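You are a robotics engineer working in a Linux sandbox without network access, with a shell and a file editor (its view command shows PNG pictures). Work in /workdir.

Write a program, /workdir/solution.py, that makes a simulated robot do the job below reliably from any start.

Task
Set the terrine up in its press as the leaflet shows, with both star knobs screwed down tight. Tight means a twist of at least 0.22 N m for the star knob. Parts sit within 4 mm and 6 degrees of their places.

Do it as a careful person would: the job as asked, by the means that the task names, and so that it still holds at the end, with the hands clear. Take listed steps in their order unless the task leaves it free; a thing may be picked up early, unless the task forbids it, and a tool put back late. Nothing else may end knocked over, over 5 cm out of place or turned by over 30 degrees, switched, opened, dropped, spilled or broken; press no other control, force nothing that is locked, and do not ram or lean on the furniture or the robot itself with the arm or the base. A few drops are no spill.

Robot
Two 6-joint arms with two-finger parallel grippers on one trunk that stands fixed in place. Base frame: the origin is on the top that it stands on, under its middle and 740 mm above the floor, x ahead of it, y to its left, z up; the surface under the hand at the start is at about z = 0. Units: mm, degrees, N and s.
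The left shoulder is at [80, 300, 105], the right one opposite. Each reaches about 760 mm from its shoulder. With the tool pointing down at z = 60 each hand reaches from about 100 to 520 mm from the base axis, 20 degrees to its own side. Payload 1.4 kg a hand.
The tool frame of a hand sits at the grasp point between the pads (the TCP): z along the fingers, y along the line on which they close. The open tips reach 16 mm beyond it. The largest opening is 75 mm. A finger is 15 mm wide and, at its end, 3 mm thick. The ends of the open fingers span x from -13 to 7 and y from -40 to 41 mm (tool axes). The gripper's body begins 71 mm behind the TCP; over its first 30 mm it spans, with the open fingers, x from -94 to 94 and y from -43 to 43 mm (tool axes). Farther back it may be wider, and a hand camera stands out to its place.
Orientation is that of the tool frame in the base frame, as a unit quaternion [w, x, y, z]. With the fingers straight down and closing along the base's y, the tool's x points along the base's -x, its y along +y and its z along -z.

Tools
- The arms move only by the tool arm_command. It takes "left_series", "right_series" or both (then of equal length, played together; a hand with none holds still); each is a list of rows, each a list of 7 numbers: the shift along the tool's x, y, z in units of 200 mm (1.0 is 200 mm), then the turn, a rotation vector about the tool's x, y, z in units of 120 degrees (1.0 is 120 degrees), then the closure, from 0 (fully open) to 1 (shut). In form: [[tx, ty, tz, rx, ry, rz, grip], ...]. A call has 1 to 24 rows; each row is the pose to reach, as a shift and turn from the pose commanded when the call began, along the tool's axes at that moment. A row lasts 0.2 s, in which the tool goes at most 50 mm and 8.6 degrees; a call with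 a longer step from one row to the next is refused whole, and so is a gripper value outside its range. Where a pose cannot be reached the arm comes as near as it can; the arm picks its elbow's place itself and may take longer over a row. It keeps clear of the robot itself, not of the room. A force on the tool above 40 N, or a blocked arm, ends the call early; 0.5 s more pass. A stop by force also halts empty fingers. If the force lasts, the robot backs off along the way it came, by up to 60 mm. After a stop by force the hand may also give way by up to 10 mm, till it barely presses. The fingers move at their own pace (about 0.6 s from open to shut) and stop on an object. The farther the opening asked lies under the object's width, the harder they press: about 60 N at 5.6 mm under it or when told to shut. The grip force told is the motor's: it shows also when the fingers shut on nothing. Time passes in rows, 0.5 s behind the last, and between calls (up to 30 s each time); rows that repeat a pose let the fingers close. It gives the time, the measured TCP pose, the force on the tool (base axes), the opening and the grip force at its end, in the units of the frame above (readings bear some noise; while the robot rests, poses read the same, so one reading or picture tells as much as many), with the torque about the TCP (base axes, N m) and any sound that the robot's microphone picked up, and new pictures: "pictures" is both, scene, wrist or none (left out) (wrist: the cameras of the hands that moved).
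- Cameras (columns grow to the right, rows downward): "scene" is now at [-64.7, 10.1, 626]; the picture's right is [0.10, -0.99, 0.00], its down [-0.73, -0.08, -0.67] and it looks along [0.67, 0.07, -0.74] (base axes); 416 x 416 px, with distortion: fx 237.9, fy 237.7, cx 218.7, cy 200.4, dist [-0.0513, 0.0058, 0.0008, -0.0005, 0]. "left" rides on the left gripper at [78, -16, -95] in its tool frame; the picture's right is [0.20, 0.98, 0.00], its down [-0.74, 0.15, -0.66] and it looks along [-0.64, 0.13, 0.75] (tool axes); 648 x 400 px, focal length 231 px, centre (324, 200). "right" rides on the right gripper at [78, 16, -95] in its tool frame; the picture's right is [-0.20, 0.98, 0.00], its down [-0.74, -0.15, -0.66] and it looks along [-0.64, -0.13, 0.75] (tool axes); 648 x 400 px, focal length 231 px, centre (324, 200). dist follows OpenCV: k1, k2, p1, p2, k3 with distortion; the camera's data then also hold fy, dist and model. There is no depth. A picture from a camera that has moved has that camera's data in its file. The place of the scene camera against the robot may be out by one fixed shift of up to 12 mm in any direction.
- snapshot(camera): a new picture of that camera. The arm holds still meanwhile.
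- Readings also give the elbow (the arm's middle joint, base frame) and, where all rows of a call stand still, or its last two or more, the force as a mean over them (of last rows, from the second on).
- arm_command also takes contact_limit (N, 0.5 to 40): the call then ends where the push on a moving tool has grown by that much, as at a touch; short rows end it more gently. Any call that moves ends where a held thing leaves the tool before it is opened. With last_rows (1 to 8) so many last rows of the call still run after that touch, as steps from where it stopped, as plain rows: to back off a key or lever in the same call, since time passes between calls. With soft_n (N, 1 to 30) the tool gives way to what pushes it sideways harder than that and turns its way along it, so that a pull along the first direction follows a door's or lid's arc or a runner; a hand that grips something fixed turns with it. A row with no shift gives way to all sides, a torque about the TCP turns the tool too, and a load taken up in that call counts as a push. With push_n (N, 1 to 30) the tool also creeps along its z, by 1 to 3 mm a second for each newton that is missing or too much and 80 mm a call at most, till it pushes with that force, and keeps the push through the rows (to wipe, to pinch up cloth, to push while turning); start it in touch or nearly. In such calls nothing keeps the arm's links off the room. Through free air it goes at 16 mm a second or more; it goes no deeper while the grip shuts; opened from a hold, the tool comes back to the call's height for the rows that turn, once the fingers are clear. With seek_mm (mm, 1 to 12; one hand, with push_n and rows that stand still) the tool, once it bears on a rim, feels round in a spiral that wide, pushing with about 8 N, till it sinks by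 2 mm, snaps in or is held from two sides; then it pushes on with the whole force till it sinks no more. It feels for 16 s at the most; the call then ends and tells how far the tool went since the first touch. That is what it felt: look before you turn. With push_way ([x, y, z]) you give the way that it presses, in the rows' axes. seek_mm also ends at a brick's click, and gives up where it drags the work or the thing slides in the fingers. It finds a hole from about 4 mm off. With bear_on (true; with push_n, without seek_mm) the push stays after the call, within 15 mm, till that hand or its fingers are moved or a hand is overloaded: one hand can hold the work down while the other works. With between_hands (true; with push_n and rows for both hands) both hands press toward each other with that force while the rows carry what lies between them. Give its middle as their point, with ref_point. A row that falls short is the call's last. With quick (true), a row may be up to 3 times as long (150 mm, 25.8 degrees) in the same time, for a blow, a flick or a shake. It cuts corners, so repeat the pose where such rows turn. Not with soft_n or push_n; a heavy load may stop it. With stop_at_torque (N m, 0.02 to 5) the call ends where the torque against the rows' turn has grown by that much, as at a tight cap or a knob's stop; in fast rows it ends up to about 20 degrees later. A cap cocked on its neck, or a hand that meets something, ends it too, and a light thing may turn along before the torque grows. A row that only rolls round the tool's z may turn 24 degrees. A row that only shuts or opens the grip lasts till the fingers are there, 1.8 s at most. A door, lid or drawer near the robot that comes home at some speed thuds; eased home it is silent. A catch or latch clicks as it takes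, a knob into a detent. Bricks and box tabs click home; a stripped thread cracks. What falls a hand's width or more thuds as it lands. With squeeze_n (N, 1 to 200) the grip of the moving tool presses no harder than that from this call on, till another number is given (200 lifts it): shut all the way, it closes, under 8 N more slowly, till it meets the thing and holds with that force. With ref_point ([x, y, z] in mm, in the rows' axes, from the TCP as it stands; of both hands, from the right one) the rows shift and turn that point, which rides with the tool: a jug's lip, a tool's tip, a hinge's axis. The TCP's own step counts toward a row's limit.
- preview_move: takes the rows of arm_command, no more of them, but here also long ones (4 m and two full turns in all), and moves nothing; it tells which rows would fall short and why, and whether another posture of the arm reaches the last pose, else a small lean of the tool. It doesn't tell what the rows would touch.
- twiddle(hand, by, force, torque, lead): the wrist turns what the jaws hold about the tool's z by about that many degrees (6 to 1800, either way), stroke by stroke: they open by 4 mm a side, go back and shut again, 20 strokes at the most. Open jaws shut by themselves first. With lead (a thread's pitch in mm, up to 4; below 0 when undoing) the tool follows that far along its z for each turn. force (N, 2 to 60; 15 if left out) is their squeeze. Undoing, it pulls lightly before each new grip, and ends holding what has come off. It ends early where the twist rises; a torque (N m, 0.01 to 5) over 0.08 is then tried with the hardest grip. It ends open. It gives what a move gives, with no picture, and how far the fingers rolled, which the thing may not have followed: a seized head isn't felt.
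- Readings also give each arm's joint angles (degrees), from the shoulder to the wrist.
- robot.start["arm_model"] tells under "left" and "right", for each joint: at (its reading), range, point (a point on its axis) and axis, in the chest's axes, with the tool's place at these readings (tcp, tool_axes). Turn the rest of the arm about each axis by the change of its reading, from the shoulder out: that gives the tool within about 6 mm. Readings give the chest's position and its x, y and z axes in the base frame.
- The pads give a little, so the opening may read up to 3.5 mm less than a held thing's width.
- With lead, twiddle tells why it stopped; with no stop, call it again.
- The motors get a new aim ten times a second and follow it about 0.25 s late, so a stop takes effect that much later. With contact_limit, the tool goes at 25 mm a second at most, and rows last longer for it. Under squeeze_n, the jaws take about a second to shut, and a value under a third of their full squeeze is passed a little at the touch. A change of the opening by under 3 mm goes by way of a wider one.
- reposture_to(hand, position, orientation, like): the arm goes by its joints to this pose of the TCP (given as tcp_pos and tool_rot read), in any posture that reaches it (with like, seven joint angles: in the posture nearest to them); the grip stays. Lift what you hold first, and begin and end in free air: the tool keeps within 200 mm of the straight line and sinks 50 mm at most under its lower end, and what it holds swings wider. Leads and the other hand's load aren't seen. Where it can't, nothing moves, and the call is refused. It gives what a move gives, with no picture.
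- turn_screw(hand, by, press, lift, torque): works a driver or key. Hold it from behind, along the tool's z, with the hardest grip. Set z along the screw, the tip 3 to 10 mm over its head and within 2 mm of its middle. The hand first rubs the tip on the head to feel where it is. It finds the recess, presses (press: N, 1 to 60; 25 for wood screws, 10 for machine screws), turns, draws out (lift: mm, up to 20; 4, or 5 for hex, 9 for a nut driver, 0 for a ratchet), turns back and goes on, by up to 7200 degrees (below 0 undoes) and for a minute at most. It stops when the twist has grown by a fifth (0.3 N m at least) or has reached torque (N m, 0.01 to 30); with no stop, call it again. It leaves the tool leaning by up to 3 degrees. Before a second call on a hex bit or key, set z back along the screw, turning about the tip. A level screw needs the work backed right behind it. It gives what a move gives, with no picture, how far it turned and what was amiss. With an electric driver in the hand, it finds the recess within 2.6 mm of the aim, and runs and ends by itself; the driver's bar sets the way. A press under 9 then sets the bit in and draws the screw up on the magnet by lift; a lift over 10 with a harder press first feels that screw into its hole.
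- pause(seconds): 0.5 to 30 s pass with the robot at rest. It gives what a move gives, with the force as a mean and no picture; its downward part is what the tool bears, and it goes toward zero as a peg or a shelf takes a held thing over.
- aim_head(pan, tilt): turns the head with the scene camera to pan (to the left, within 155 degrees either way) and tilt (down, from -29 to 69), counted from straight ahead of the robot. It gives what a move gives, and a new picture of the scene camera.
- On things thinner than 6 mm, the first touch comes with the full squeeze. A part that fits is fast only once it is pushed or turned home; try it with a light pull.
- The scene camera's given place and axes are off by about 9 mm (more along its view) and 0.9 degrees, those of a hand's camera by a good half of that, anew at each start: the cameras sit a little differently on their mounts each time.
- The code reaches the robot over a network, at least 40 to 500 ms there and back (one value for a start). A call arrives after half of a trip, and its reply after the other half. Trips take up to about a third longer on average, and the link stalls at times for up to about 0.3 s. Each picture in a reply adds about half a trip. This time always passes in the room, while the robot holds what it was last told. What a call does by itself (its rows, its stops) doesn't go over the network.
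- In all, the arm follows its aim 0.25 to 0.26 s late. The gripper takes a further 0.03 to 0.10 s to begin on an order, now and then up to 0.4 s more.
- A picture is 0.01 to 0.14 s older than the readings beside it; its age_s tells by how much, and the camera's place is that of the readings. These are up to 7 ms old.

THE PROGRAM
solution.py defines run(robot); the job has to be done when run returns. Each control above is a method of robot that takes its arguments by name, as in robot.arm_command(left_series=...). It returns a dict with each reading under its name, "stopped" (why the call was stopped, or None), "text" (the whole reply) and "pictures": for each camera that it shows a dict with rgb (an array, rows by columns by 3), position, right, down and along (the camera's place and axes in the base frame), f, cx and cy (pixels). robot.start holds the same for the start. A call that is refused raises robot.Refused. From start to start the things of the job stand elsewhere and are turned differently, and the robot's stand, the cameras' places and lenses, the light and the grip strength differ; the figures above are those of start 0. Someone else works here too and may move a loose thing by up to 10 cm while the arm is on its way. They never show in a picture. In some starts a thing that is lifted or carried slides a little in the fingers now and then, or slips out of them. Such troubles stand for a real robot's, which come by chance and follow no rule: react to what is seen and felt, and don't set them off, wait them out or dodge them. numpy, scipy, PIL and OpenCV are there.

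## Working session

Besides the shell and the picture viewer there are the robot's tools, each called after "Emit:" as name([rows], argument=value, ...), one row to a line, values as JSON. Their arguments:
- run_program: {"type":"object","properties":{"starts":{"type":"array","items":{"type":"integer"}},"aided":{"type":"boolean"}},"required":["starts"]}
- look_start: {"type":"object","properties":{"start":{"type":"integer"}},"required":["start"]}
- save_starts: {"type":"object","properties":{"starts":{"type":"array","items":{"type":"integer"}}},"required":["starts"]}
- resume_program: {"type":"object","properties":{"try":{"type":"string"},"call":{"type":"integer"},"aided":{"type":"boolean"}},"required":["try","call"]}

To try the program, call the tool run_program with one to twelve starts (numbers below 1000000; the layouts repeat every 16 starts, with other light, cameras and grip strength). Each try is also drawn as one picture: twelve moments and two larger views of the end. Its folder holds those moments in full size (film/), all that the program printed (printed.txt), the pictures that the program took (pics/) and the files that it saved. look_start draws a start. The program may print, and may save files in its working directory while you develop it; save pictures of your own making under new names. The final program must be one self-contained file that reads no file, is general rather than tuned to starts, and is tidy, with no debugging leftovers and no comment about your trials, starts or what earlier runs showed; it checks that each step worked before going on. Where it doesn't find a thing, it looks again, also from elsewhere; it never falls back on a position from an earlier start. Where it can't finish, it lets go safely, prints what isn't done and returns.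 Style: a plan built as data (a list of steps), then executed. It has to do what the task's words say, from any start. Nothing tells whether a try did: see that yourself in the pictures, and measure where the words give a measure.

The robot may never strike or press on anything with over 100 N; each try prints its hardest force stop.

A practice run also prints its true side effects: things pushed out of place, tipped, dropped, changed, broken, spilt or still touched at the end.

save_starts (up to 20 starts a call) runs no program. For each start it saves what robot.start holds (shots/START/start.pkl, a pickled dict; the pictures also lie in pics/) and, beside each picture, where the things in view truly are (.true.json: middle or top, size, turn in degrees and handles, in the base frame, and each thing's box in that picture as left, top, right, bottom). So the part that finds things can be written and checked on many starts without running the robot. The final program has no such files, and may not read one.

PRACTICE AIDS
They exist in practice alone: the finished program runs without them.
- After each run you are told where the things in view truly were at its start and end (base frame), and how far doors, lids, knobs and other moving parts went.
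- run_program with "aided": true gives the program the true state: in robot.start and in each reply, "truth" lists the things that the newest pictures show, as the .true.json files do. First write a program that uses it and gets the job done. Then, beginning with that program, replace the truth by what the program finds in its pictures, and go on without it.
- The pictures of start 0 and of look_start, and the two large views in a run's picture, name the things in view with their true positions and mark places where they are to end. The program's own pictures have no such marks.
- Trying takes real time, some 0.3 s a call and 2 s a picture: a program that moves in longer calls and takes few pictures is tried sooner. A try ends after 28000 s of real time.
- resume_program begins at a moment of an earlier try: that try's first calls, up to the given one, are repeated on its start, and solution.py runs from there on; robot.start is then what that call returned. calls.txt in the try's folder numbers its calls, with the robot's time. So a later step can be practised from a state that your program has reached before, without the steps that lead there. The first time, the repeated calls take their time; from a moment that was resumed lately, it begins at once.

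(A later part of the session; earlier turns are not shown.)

Emit:
run_program(starts=[6,7,9,11], aided=true)

```text
start 6: the program ran to its end; ended at 276 s after 193 calls; force stops 0; side effects: none; picture: runs/008_start6/film.png
truly, at the start (base frame, mm): terrine press middle [352.0, 148.0, 67.0], turned -106.0 degrees; drip tray middle [195.0, 441.0, 10.0], turned 96.0 degrees; terrine mould middle [577.0, 431.0, 30.0], turned -157.0 degrees; pressing plate middle [463.0, -209.0, 18.0], turned 125.0 degrees; bridge bar middle [205.0, 126.0, 6.0], turned -95.0 degrees; pusher block middle [77.0, -23.0, 20.0], turned -50.0 degrees; pusher block middle [367.0, -55.0, 20.0], turned 45.0 degrees; star knob middle [116.0, 113.0, 12.0], turned 179.0 degrees; star knob middle [343.0, -186.0, 12.0], turned 11.0 degrees; salmon cone middle [413.0, -368.0, 49.0], turned 90.0 degrees; avocado cone middle [477.0, -368.0, 49.0], turned 90.0 degrees; tart shell middle [307.0, -337.0, 12.0], turned 124.0 degrees; salmon cone middle [413.0, -432.0, 49.0], turned 90.0 degrees; cone stand middle [445.0, -400.0, 15.0], turned -90.0 degrees; avocado cone middle [477.0, -432.0, 49.0], turned 90.0 degrees; tart shell middle [307.0, -417.0, 12.0], turned 141.0 degrees
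truly, at the end (base frame, mm): terrine press middle [352.0, 148.0, 67.0], turned -106.0 degrees; drip tray middle [195.0, 441.0, 10.0], turned 96.0 degrees; terrine mould middle [577.0, 431.0, 30.0], turned -157.0 degrees; pressing plate middle [463.0, -209.0, 18.0], turned 125.0 degrees; bridge bar middle [205.0, 126.0, 6.0], turned -95.0 degrees; pusher block middle [77.0, -23.0, 20.0], turned -50.0 degrees; pusher block middle [367.0, -55.0, 20.0], turned 45.0 degrees; star knob middle [116.0, 113.0, 12.0], turned 179.0 degrees; star knob middle [343.0, -186.0, 12.0], turned 11.0 degrees; tart shell middle [227.0, -417.0, 12.0], turned 107.0 degrees; tart shell middle [227.0, -337.0, 12.0], turned 90.0 degrees

start 7: the program ran to its end; ended at 256 s after 191 calls; force stops 0; side effects: none; picture: runs/008_start7/film.png
truly, at the start (base frame, mm): terrine press middle [458.0, 21.0, 67.0], turned 90.0 degrees; drip tray middle [305.0, 319.0, 10.0], turned 152.0 degrees; terrine mould middle [494.0, 326.0, 30.0], turned -64.0 degrees; pressing plate middle [449.0, -224.0, 18.0], turned -76.0 degrees; bridge bar middle [264.0, 11.0, 6.0], turned 90.0 degrees; pusher block middle [345.0, 3.0, 20.0], turned -41.0 degrees; pusher block middle [290.0, -263.0, 20.0], turned 35.0 degrees; star knob middle [345.0, 82.0, 12.0], turned -4.0 degrees; star knob middle [184.0, -98.0, 12.0], turned -113.0 degrees; tart shell middle [357.0, -387.0, 12.0], turned 124.0 degrees; salmon cone middle [463.0, -418.0, 49.0], turned 90.0 degrees; tart shell middle [277.0, -387.0, 12.0], turned 90.0 degrees; pastry tray middle [317.0, -427.0, 6.0], turned -90.0 degrees; salmon cone middle [463.0, -482.0, 49.0], turned 90.0 degrees; tart shell middle [357.0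, -467.0, 12.0], turned 141.0 degrees; cone stand middle [495.0, -450.0, 15.0], turned -90.0 degrees
truly, at the end (base frame, mm): terrine press middle [458.0, 21.0, 67.0], turned 90.0 degrees; drip tray middle [305.0, 319.0, 10.0], turned 152.0 degrees; terrine mould middle [494.0, 326.0, 30.0], turned -64.0 degrees; pressing plate middle [449.0, -224.0, 18.0], turned -76.0 degrees; bridge bar middle [264.0, 11.0, 6.0], turned 90.0 degrees; pusher block middle [345.0, 3.0, 20.0], turned -41.0 degrees; pusher block middle [290.0, -263.0, 20.0], turned 35.0 degrees; star knob middle [345.0, 82.0, 12.0], turned -4.0 degrees; star knob middle [184.0, -98.0, 12.0], turned -113.0 degrees; tart shell middle [277.0, -467.0, 12.0], turned 107.0 degrees

start 9: the program ran to its end; ended at 286 s after 197 calls; force stops 0; side effects: none; picture: runs/008_start9/film.png
truly, at the start (base frame, mm): terrine press middle [313.0, 117.0, 67.0], turned -88.0 degrees; drip tray middle [232.0, 411.0, 10.0], turned -1.0 degrees; terrine mould middle [421.0, 465.0, 30.0], turned 97.0 degrees; pressing plate middle [398.0, -177.0, 18.0], turned -91.0 degrees; bridge bar middle [127.0, 98.0, 6.0], turned -67.0 degrees; pusher block middle [336.0, -85.0, 20.0], turned 135.0 degrees; pusher block middle [153.0, -232.0, 20.0], turned 118.0 degrees; star knob middle [74.0, -89.0, 12.0], turned 32.0 degrees; star knob middle [258.0, -140.0, 12.0], turned 58.0 degrees; avocado cone middle [427.0, -368.0, 49.0], turned 90.0 degrees; salmon cone middle [363.0, -368.0, 49.0], turned 90.0 degrees; cone stand middle [395.0, -400.0, 15.0], turned -90.0 degrees; avocado cone middle [427.0, -432.0, 49.0], turned 90.0 degrees; salmon cone middle [363.0, -432.0, 49.0], turned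 90.0 degrees; tart shell middle [257.0, -337.0, 12.0], turned 124.0 degrees; tart shell middle [257.0, -417.0, 12.0], turned 141.0 degrees
truly, at the end (base frame, mm): terrine press middle [313.0, 117.0, 67.0], turned -88.0 degrees; drip tray middle [232.0, 411.0, 10.0], turned -1.0 degrees; terrine mould middle [421.0, 465.0, 30.0], turned 97.0 degrees; pressing plate middle [398.0, -177.0, 18.0], turned -91.0 degrees; bridge bar middle [127.0, 98.0, 6.0], turned -67.0 degrees; pusher block middle [336.0, -85.0, 20.0], turned 135.0 degrees; pusher block middle [153.0, -232.0, 20.0], turned 118.0 degrees; star knob middle [74.0, -89.0, 12.0], turned 32.0 degrees; star knob middle [258.0, -140.0, 12.0], turned 58.0 degrees; tart shell middle [177.0, -417.0, 12.0], turned 107.0 degrees; canape platter middle [290.0, -650.0, 24.0], turned -90.0 degrees; tart shell middle [177.0, -337.0, 12.0], turned 90.0 degrees; pastry tray middle [217.0, -377.0, 6.0], turned -90.0 degrees
!! time_s: 206.6
left_tcp_pos: [-91.2, 629.1, 222.1]
left_tool_rot: [-0.097, 0.829, -0.528, -0.154]
left_wrist_force: [0.7, -0.5, 0.2]
left_wrist_torque: [0.05, 0.02, 0.01]
left_gripper_width: 75.1
left_gripper_force: 0.0
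left_joint angles: [-114.6, 14.6, 0.0, 65.4, 79.1, 90.2, 0.3]
left_elbow: [24.1, 379.1, 361.0]
right_tcp_pos: [108.3, 56.2, 210.6]
right_tool_rot: [0.385, -0.129, 0.912, 0.058]
right_wrist_force: [0.1, 4.0, 2.7]
right_wrist_torque: [-0.03, 0.03, 0.05]
right_gripper_width: 75.1
right_gripper_force: 0.1
right_joint angles: [96.3, 12.2, 0.0, 76.0, 81.3, 134.9, 75.9]
right_elbow: [52.0, -225.2, 363.1]
right hand out of reach, approached as far as the arm can: row 5 (row 5: the arm would meet the robot's body; short by 10.0 mm and 1.0 degrees)
right joints allow a turn about the tool's z of: [40.0, 0.0]
chest position: [-0.1, 0.1, 105.2]
chest axes: [[1.0, 0.0, 0.0], [0.0, 1.0, 0.0], [0.0, 0.0, 1.0]]
head pan, tilt: [-30.0, 52.1]

start 11: the program ran to its end; ended at 230 s after 192 calls; force stops 0; side effects: none; picture: runs/008_start11/film.png
truly, at the start (base frame, mm): terrine press middle [322.0, -58.0, 67.0], turned -90.0 degrees; drip tray middle [326.0, 310.0, 10.0], turned -73.0 degrees; terrine mould middle [557.0, 285.0, 30.0], turned -93.0 degrees; pressing plate middle [442.0, -367.0, 18.0], turned -78.0 degrees; bridge bar middle [162.0, 43.0, 6.0], turned 92.0 degrees; pusher block middle [339.0, -258.0, 20.0], turned -24.0 degrees; pusher block middle [459.0, -76.0, 20.0], turned 101.0 degrees; star knob middle [465.0, -134.0, 12.0], turned 119.0 degrees; star knob middle [357.0, -359.0, 12.0], turned -98.0 degrees; salmon cone middle [413.0, -518.0, 49.0], turned 90.0 degrees; tart shell middle [307.0, -487.0, 12.0], turned 124.0 degrees; avocado cone middle [477.0, -518.0, 49.0], turned 90.0 degrees; cone stand middle [445.0, -550.0, 15.0], turned -90.0 degrees; pastry tray middle [267.0, -527.0, 6.0], turned -90.0 degrees; salmon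 cone middle [413.0, -582.0, 49.0], turned 90.0 degrees; avocado cone middle [477.0, -582.0, 49.0], turned 90.0 degrees
truly, at the end (base frame, mm): terrine press middle [322.0, -58.0, 67.0], turned -90.0 degrees; drip tray middle [326.0, 310.0, 10.0], turned -73.0 degrees; terrine mould middle [557.0, 285.0, 30.0], turned -93.0 degrees; pressing plate middle [442.0, -367.0, 18.0], turned -78.0 degrees; bridge bar middle [162.0, 43.0, 6.0], turned 92.0 degrees; pusher block middle [339.0, -258.0, 20.0], turned -24.0 degrees; pusher block middle [459.0, -76.0, 20.0], turned 101.0 degrees; star knob middle [465.0, -134.0, 12.0], turned 119.0 degrees; star knob middle [357.0, -359.0, 12.0], turned -98.0 degrees; tart shell middle [227.0, -567.0, 12.0], turned 107.0 degrees; tart shell middle [227.0, -487.0, 12.0], turned 90.0 degrees; pastry tray middle [267.0, -527.0, 6.0], turned -90.0 degrees
```

```bash
cd /workdir/dev; python3 - <<'E'
from base import *
import glob
for f in sorted(glob.glob('../runs/008_start6/log.pkl')):
    L=pickle.load(open(f,'rb'));mk=[i for i,e in enumerate(L) if e['kind']=='mark']
    for a,b in list(zip(mk[::2],mk[1::2]))[:1]:
        q0=L[a-1]['qc']
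        for e in L[a-1:b]:
            if e['kind']=='move': print(round((e['qc']-q0)[0],2),(e['q']-q0).round(1),(e['qc']-e['q']).round(1),e['f'])
        print()
for f in sorted(glob.glob('../runs/008_start*/log.pkl')):
    L=pickle.load(open(f,'rb'));mk=[i for i,e in enumerate(L) if e['kind']=='mark']
    for a,b in list(zip(mk[::2],mk[1::2])):
        E=np.array([e['qc']-e['q'] for e in L[a+1:b]]);up=E[5:7].mean(0);dn=E[14:17].mean(0)
        print(f[12:19],L[a+1]['h'][0],'d',(up-dn)/2,'b',(up+dn)/2,'big',E[18]-up,E[22]-dn)
E
```

```text
0.0 [-0.2 -0.5  0.1 -0.4 -0.3  0.1] [ 0.2  0.5 -0.1  0.4  0.3 -0.1] [-0.6, 0.1, 0.3]
0.25 [-0.1 -0.1  0.   0.3 -0.2  0.1] [ 0.3  0.4  0.2 -0.   0.5  0.1] [-0.9, -0.1, 0.5]
0.5 [ 0.2 -0.1  0.2  0.3  0.   0.1] [0.3 0.6 0.3 0.2 0.5 0.4] [2.9, 0.9, 2.2]
0.75 [0.4 0.4 0.5 0.7 0.2 0.5] [0.3 0.3 0.3 0.  0.5 0.2] [-0.2, 0.8, 0.0]
1.0 [0.8 0.6 0.6 0.8 0.6 0.5] [0.2 0.4 0.4 0.2 0.4 0.5] [-1.8, 1.1, 0.2]
1.25 [0.9 0.7 0.9 0.8 0.6 0.9] [0.4 0.6 0.3 0.5 0.7 0.4] [2.6, 0.2, 2.9]
1.5 [1.1 0.9 1.2 1.2 0.8 1. ] [0.4 0.6 0.3 0.3 0.7 0.5] [1.9, 0.1, 3.1]
1.75 [1.5 1.1 1.4 1.4 1.4 1.5] [0.2 0.7 0.3 0.3 0.3 0.2] [3.4, 0.1, 1.8]
1.5 [1.4 1.1 1.4 1.5 1.5 1.5] [ 0.1  0.4  0.1 -0.   0.  -0. ] [0.8, -0.1, 1.3]
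1.25 [1.3 1.2 1.1 1.6 1.4 1.5] [-0.   0.1  0.1 -0.3 -0.2 -0.2] [-5.0, -0.6, -3.3]
1.0 [1.1 1.2 1.1 1.3 1.2 1. ] [-0.1 -0.2 -0.1 -0.3 -0.2  0. ] [-4.3, -1.2, -2.6]
0.75 [0.9 1.2 0.9 1.2 1.  1. ] [-0.2 -0.5 -0.1 -0.5 -0.2 -0.3] [-4.0, -0.9, -2.5]
0.5 [0.7 1.1 0.7 0.9 1.  0.7] [-0.2 -0.6 -0.2 -0.4 -0.5 -0.2] [3.1, -0.7, 0.1]
0.25 [0.5 1.  0.7 0.5 0.8 0.7] [-0.3 -0.7 -0.5 -0.2 -0.5 -0.5] [0.9, 0.0, -1.2]
0.0 [0.3 1.  0.2 0.4 0.6 0.3] [-0.3 -1.  -0.2 -0.4 -0.6 -0.3] [-1.5, -0.7, -2.4]
-0.25 [ 0.   0.7 -0.2  0.1  0.1  0. ] [-0.2 -1.  -0.  -0.3 -0.3 -0.2] [5.6, -0.5, 2.1]
-0.5 [-0.3  0.6 -0.3 -0.1 -0.1 -0.1] [-0.2 -1.1 -0.2 -0.4 -0.4 -0.4] [-2.4, -0.9, -2.7]
-0.75 [-0.3  0.3 -0.7 -0.2 -0.1 -0.5] [-0.5 -1.  -0.  -0.6 -0.7 -0.3] [1.6, 0.2, -0.1]
0.75 [0.5 0.3 0.1 0.7 0.5 0.3] [0.2 0.4 0.7 0.  0.2 0.4] [-3.6, 0.1, -0.8]
2.25 [2.1 1.8 1.5 2.2 2.  2. ] [0.2 0.5 0.7 0.1 0.2 0.3] [4.5, -0.9, 1.2]
2.4 [2.1 2.1 2.2 2.5 1.9 2. ] [ 0.3  0.3  0.2 -0.1  0.5  0.4] [-3.0, 0.7, -1.0]
2.55 [2.3 2.1 2.2 2.5 2.1 2.1] [0.3 0.4 0.4 0.1 0.5 0.5] [-3.6, -0.5, -0.8]
0.75 [0.9 1.8 1.5 1.1 1.  1. ] [-0.2 -1.1 -0.7 -0.4 -0.2 -0.3] [-2.1, -1.0, -2.9]
-1.05 [-0.8 -0.2 -0.4 -0.7 -0.4 -0.7] [-0.2 -0.9 -0.6 -0.4 -0.6 -0.3] [-1.6, 0.1, -1.9]
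-1.2 [-0.9 -0.3 -0.7 -0.8 -0.7 -0.9] [-0.3 -0.9 -0.5 -0.4 -0.5 -0.3] [-0.7, 0.5, -0.9]
-1.2 [-0.9 -0.3 -0.8 -0.8 -0.7 -0.9] [-0.3 -0.9 -0.4 -0.4 -0.5 -0.3] [-1.0, -1.2, -1.8]

start11 l d [0.26 0.73 0.28 0.39 0.52 0.44] b [-0.04 -0.1   0.05 -0.01 -0.05  0.04] big [-0.07 -0.17  0.12 -0.02 -0.23 -0.02] [ 0.05  0.18 -0.62  0.15 -0.08  0.15]
start11 l d [0.39 0.39 0.31 0.5  0.47 0.5 ] b [-0.01 -0.11  0.11 -0.27 -0.1   0.07] big [-0.32 -0.22  0.32 -0.17 -0.03 -0.03] [-0.15  0.05  0.05  0.02 -0.28 -0.22]
start11 r d [0.26 0.69 0.16 0.37 0.51 0.33] b [-0.04 -0.21  0.06 -0.2   0.01 -0.  ] big [-0.07  0.28 -0.08  0.18 -0.27 -0.17] [ 0.05  0.05 -0.15  0.22 -0.05  0.08]
start11 r d [0.3  0.47 0.5  0.35 0.48 0.35] b [-0.03 -0.1   0.13 -0.18 -0.05  0.08] big [ 0.08 -0.12 -0.18  0.28 -0.08 -0.18] [-0.12  0.22 -0.08 -0.02 -0.22 -0.18]
start6/ l d [0.31 0.83 0.21 0.38 0.5  0.34] b [ 0.01 -0.2   0.11 -0.05  0.03  0.04] big [-0.17 -0.17  0.42 -0.27 -0.27 -0.12] [ 0.05  0.18 -0.55  0.08 -0.18 -0.05]
start6/ l d [0.2  0.45 0.41 0.42 0.36 0.21] b [ 0.03 -0.08  0.11 -0.05 -0.04  0.01] big [ 0.23 -0.02  0.02 -0.02  0.33  0.32] [-0.08  0.08 -0.05 -0.18 -0.15 -0.05]
start6/ r d [0.28 0.78 0.26 0.22 0.49 0.4 ] b [ 0.05  0.05 -0.44  0.05  0.09  0.03] big [-0.07 -0.07  0.32  0.18 -0.12  0.03] [-0.02 -0.12  0.05 -0.38  0.05 -0.08]
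start6/ r d [0.25 0.4  0.47 0.35 0.38 0.44] b [-0.02 -0.23 -0.1  -0.18 -0.05 -0.06] big [-0.07  0.58 -0.13  0.38  0.02 -0.13] [-0.08  0.08  0.12 -0.02 -0.12  0.05]
start7/ l d [0.27 0.63 0.2  0.25 0.4  0.45] b [ 0.   -0.2  -0.13 -0.12  0.13  0.02] big [-0.22  0.63 -0.53  0.83  0.02 -0.12] [ 0.02 -0.12 -0.12 -0.08  0.02  0.08]
start7/ l d [0.14 0.52 0.25 0.5  0.38 0.2 ] b [-0.06 -0.05 -0.02 -0.17 -0.05 -0.07] big [ 0.38 -0.02  0.22 -0.07  0.33  0.42] [-0.05  0.02  0.02 -0.08 -0.22 -0.08]
start7/ r d [0.2  0.65 0.41 0.1  0.33 0.26] b [-0.07  0.02 -0.39  0.13 -0.   -0.04] big [ 0.13  0.28 -0.18  0.53  0.13  0.33] [-0.18 -0.22  0.95 -0.68 -0.22 -0.15]
start7/ r d [0.26 0.44 0.45 0.37 0.33 0.35] b [-0.14 -0.06  0.02  0.   -0.1  -0.02] big [ 0.03  0.08  0.17 -0.12  0.23 -0.28] [-0.05  0.05  0.38 -0.68 -0.32 -0.08]
start9/ l d [0.15 0.58 0.53 0.13 0.42 0.32] b [-0.08 -0.15 -0.3   0.1  -0.15  0.05] big [ 0.18  0.03  0.52 -0.07  0.07  0.18] [-0.02 -0.22  0.98 -0.42 -0.08  0.02]
start9/ l d [0.46 0.45 0.45 0.34 0.43 0.54] b [-0.14 -0.02 -0.12 -0.06 -0.2  -0.06] big [-0.37 -0.17  0.02  0.48  0.12 -0.33] [-0.05 -0.08  0.22 -0.15 -0.32 -0.05]
start9/ r d [0.26 0.75 0.5  0.22 0.17 0.31] b [ 0.36  0.08 -0.07  0.35  0.6   0.41] big [-0.17  0.33  0.02 -0.02  0.07 -0.07] [-0.05 -0.38  1.32 -0.98 -0.08 -0.15]
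start9/ r d [0.4  0.35 0.45 0.48 0.42 0.63] b [ 0.67  0.38 -0.42  0.55  0.55  0.7 ] big [-0.42  0.23 -0.08 -0.17 -0.43 -0.78] [ 0.18  0.12 -0.28  0.28  0.12  0.38]
```

```bash
cd /workdir; ls; ls dev runs; cat dev/base.py; cat dev/mv0.py; cat dev/e3.py
```

```text
dev
pics
runs
shots
solution.py
start0
v
dev:
base.py
e1.py
e2.py
e3.py
g1.pkl
g1.py
g2.pkl
g2.py
g3.pkl
g3.py
g4.py
g5.pkl
g5.py
kin0.py
lay.py
mk0.pkl
mont.py
mv0.py
reach.py
t1.py
vis0.py

runs:
002_start0
003_start0
004_start0
005_start0
006_start0
007_start11
007_start6
007_start9
008_start11
008_start6
008_start7
008_start9
import numpy as np, cv2, pickle, os
from scipy.spatial.transform import Rotation as Rot
np.set_printoptions(precision=2,suppress=True,linewidth=170)
R0=np.diag([-1.,1,-1])
def q2R(q): return Rot.from_quat([q[1],q[2],q[3],q[0]]).as_matrix()
def R2q(R): x=Rot.from_matrix(R).as_quat(); return [x[3],x[0],x[1],x[2]]
def rx(a): c,s=np.cos(np.radians(a)),np.sin(np.radians(a)); return np.array([[1,0,0],[0,c,-s],[0,s,c]])
def ry(a): c,s=np.cos(np.radians(a)),np.sin(np.radians(a)); return np.array([[c,0,s],[0,1,0],[-s,0,c]])
def rz(a): c,s=np.cos(np.radians(a)),np.sin(np.radians(a)); return np.array([[c,-s,0],[s,c,0],[0,0,1]])
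def T(R=np.eye(3),p=(0,0,0)):
    M=np.eye(4);M[:3,:3]=R;M[:3,3]=p;return M
def inv(M): return T(M[:3,:3].T,-M[:3,:3].T@M[:3,3])
def rv(R): return Rot.from_matrix(R[:3,:3]).as_rotvec(degrees=True)
def ori(yaw,tilt=0): return rz(yaw)@ry(-tilt)@R0
SG={'left':1,'right':-1}
LO=np.array([-148,-88,2,-88,2,-118.]);HI=np.array([148,118,175,88,178,118.])
def fk(h,q,links=False):
    s=SG[h];Z=rz(-s*q[0]);S=np.array([60,300*s,105.])+Z@[20,0,0]
    E=S+Z@ry(q[1])@[0,0,264.];P=E+Z@ry(q[1]+q[2]-90)@[245,0,60.]
    A=Z@ry(q[1]+q[2]+q[3]-180);W=P+A@[0,0,-74.]
    R=A@rx(s*(q[4]-90))@rz(s*q[5])@R0
    M=T(R,W+R@[44,0,166.3])
    return (M,np.array([S,E,P,W])) if links else M
L2=np.hypot(245,60);B2=np.degrees(np.arctan2(60,245))
def ik(h,M):
    s=SG[h];R=M[:3,:3];W=M[:3,3]-R@[44,0,166.3]-[60,300*s,105]
    psi=np.degrees(np.arctan2(W[1],W[0]));L=rz(-psi)@R@R0
    phi=np.degrees(np.arctan2(L[0,2],L[2,2]));al=np.degrees(np.arcsin(-L[1,2]));ga=np.degrees(np.arctan2(L[1,0],L[1,1]))
    r=np.hypot(W[0],W[1])-20+74*np.sin(np.radians(phi));z=W[2]+74*np.cos(np.radians(phi))
    d=np.hypot(r,z)
    if d>264+L2-1 or d<40: return None
    q2=np.degrees(np.arctan2(r,z)-np.arccos((264**2+d*d-L2*L2)/(2*264*d)))
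    bend=np.degrees(np.arccos((d*d-264**2-L2*L2)/(2*264*L2)));q3=bend+B2
    return np.array([-s*psi,q2,q3,phi+180-q2-q3,90+s*al,s*ga])
def margin(q): return -99 if q is None else min((q-LO).min(),(HI-q).min())
def cam_T(p): 
    R=np.array([p['right'],p['down'],p['along']],float).T
    u,_,v=np.linalg.svd(R); return T(u@v,p['position'])
def joints(o,h): return np.array(o[h+'_joint angles'])[[0,1,3,4,5,6]]
def tcp(o,h): return T(q2R(o[h+'_tool_rot']),o[h+'_tcp_pos'])
def app(M,P): return P@M[:3,:3].T+M[:3,3]
CAM={h:T(np.array([[0.2029*s,-0.7386,-0.643],[0.9792,0.1523*s,0.1336*s],[0,-0.6567,0.7541]]),[78,-16*s,-95]) for h,s in SG.items()}
for h in CAM:
    u,_,v=np.linalg.svd(CAM[h][:3,:3]);CAM[h][:3,:3]=u@v
LOG=[]
class Arm:
    def __init__(s,robot,h):
        s.r=robot;s.h=h;s.g=0
        s.o=robot.reposture_to(hand=h,position=robot.start[h+'_tcp_pos'],orientation=robot.start[h+'_tool_rot']) if False else robot.start
        s.cmd=tcp(robot.start,h)
    def rows(s,poses,**kw):
        while poses:
            part,poses=poses[:24],poses[24:]
            rows=[[*((inv(s.cmd)@M)[:3,3]/200),*(rv(inv(s.cmd)@M)/120),s.g] for M in part]
            s.o=o=s.r.arm_command(**{s.h+'_series':[[float(x) for x in r] for r in rows]},**kw)
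            s.cmd=part[-1]
            if o['stopped'] or 'out of reach' in o['text']: print('!!',o['text']); s.cmd=tcp(o,s.h); break
        LOG.append(dict(kind='move',h=s.h,cmd=s.cmd,qc=ik(s.h,s.cmd),q=joints(o,s.h),tcp=tcp(o,s.h),f=o[s.h+'_wrist_force'],tq=o[s.h+'_wrist_torque']))
        return o
    def joint(s,q,hold=2,**kw):
        q0=ik(s.h,s.cmd);n=1
        while True:
            P=[fk(s.h,q0+(q-q0)*i/n) for i in range(n+1)]
            if all(np.linalg.norm(a[:3,3]-b[:3,3])<40 and np.linalg.norm(rv(inv(a)@b))<8 for a,b in zip(P,P[1:])): break
            n+=1
        return s.rows(P[1:]+P[-1:]*hold,**kw)
    def line(s,M,step=30,hold=2,**kw):
        D=inv(s.cmd)@M;r=rv(D);n=int(max(np.linalg.norm(D[:3,3])/step,np.linalg.norm(r)/8))+1
        P=[s.cmd@T(Rot.from_rotvec(r*i/n,degrees=True).as_matrix(),D[:3,3]*i/n) for i in range(1,n+1)]
        return s.rows(P+P[-1:]*hold,**kw)
    def snap(s,tag='',cam=None):
        cam=cam or s.h
        o=s.r.snapshot(camera=cam);p=o['pictures'][cam]
        LOG.append(dict(kind='pic',tag=tag,h=cam,pic=p,truth=o.get('truth'),cmd=s.cmd,**{k:v for k,v in s.o.items() if k.startswith(('left','right'))}));return p
GP=np.array([[x,y,z] for x,y,z in [(0,40,16),(0,-40,16),(-94,43,-71),(-94,-43,-71),(110,45,-75),(110,-45,-75),(110,0,-120),(0,70,-60),(0,-70,-60)]],float)
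def low(M): return (GP@M[:3,:3].T+M[:3,3])[:,2].min()
def save(): pickle.dump(LOG,open('log.pkl','wb'))
def views(h,tgt,n,rng,dist,zmin):
    out=[]
    for i in range(200000):
        az=rng.uniform(-180,180);R=rz(az)@ry(-rng.uniform(-30,50))@rx(rng.uniform(-35,35))@R0
        ray=(T(R)@CAM[h])[:3,:3]@[rng.uniform(-.5,.5),rng.uniform(-.55,-.3),1];ray/=np.linalg.norm(ray)
        M=T(R,np.array(tgt)-ray*rng.uniform(*dist)-R@CAM[h][:3,3])
        q=ik(h,M)
        if margin(q)>4 and low(M)>zmin and abs(q[0])<100 and M[0,3]<500 and q[1]>-35: out.append(q)
        if len(out)==n*15: break
    out=np.array(out);pick=[0]
    while len(pick)<n: pick.append(np.min([np.linalg.norm((out-out[k])*[1,2,2,1.5,1,.4],axis=1) for k in pick],0).argmax())
    return sorted(out[pick],key=lambda q:q[5])
def safe(A,q,zmin):
    q0=ik(A.h,A.cmd)
    if min(low(fk(A.h,q0+(q-q0)*t)) for t in np.linspace(0,1,20))<zmin-3:
        for a in (q0,q):
            b=a.copy();b[1]=10;b[2]=65;b[3]=65;b[4]=90;A.joint(b,hold=0)
    A.joint(q)
def run(robot):
    try: main(robot)
    finally: save()
def main(robot):
    rng=np.random.default_rng(0)
    A={h:Arm(robot,h) for h in SG}
    tr={t['name']:t for t in robot.start['truth']}
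    park=np.array([-115,15,65,80,90,0.])
    for h in SG:
        A[h].joint(np.array([0,5,65,70,90,0.]));A[h].joint(park)
    for pan in (0,30,-30):
        o=robot.aim_head(pan=pan,tilt=52);LOG.append(dict(kind='pic',tag='scene',h='scene',pic=o['pictures']['scene'],truth=o.get('truth')))
    for h in SG:
        a=A[h];a.joint(np.array([0,10,65,65,90,0.]))
        c=np.array(tr['terrine press']['centre']);c[2]=30
        for q in views(h,c,18,rng,(240,400),165):
            safe(a,q,160);a.snap('terrine press')
        safe(a,np.array([0,10,65,65,90,0.]),160)
        for q in ([0,25,65,75,90,0.],[10,-10,100,75,80,60.]):
            q=np.array(q);a.joint(q);LOG.append(dict(kind='mark'))
            for s in [.25]*7+[-.25]*10+[1.5,1.5,.15,.15,-1.8,-1.8,-.15]:
                q=q+s;a.rows([fk(h,q)])
            a.rows([fk(h,q)]*3);LOG.append(dict(kind='mark'))
        a.joint(np.array([0,10,65,65,90,0.]));a.joint(park)
    save()
```

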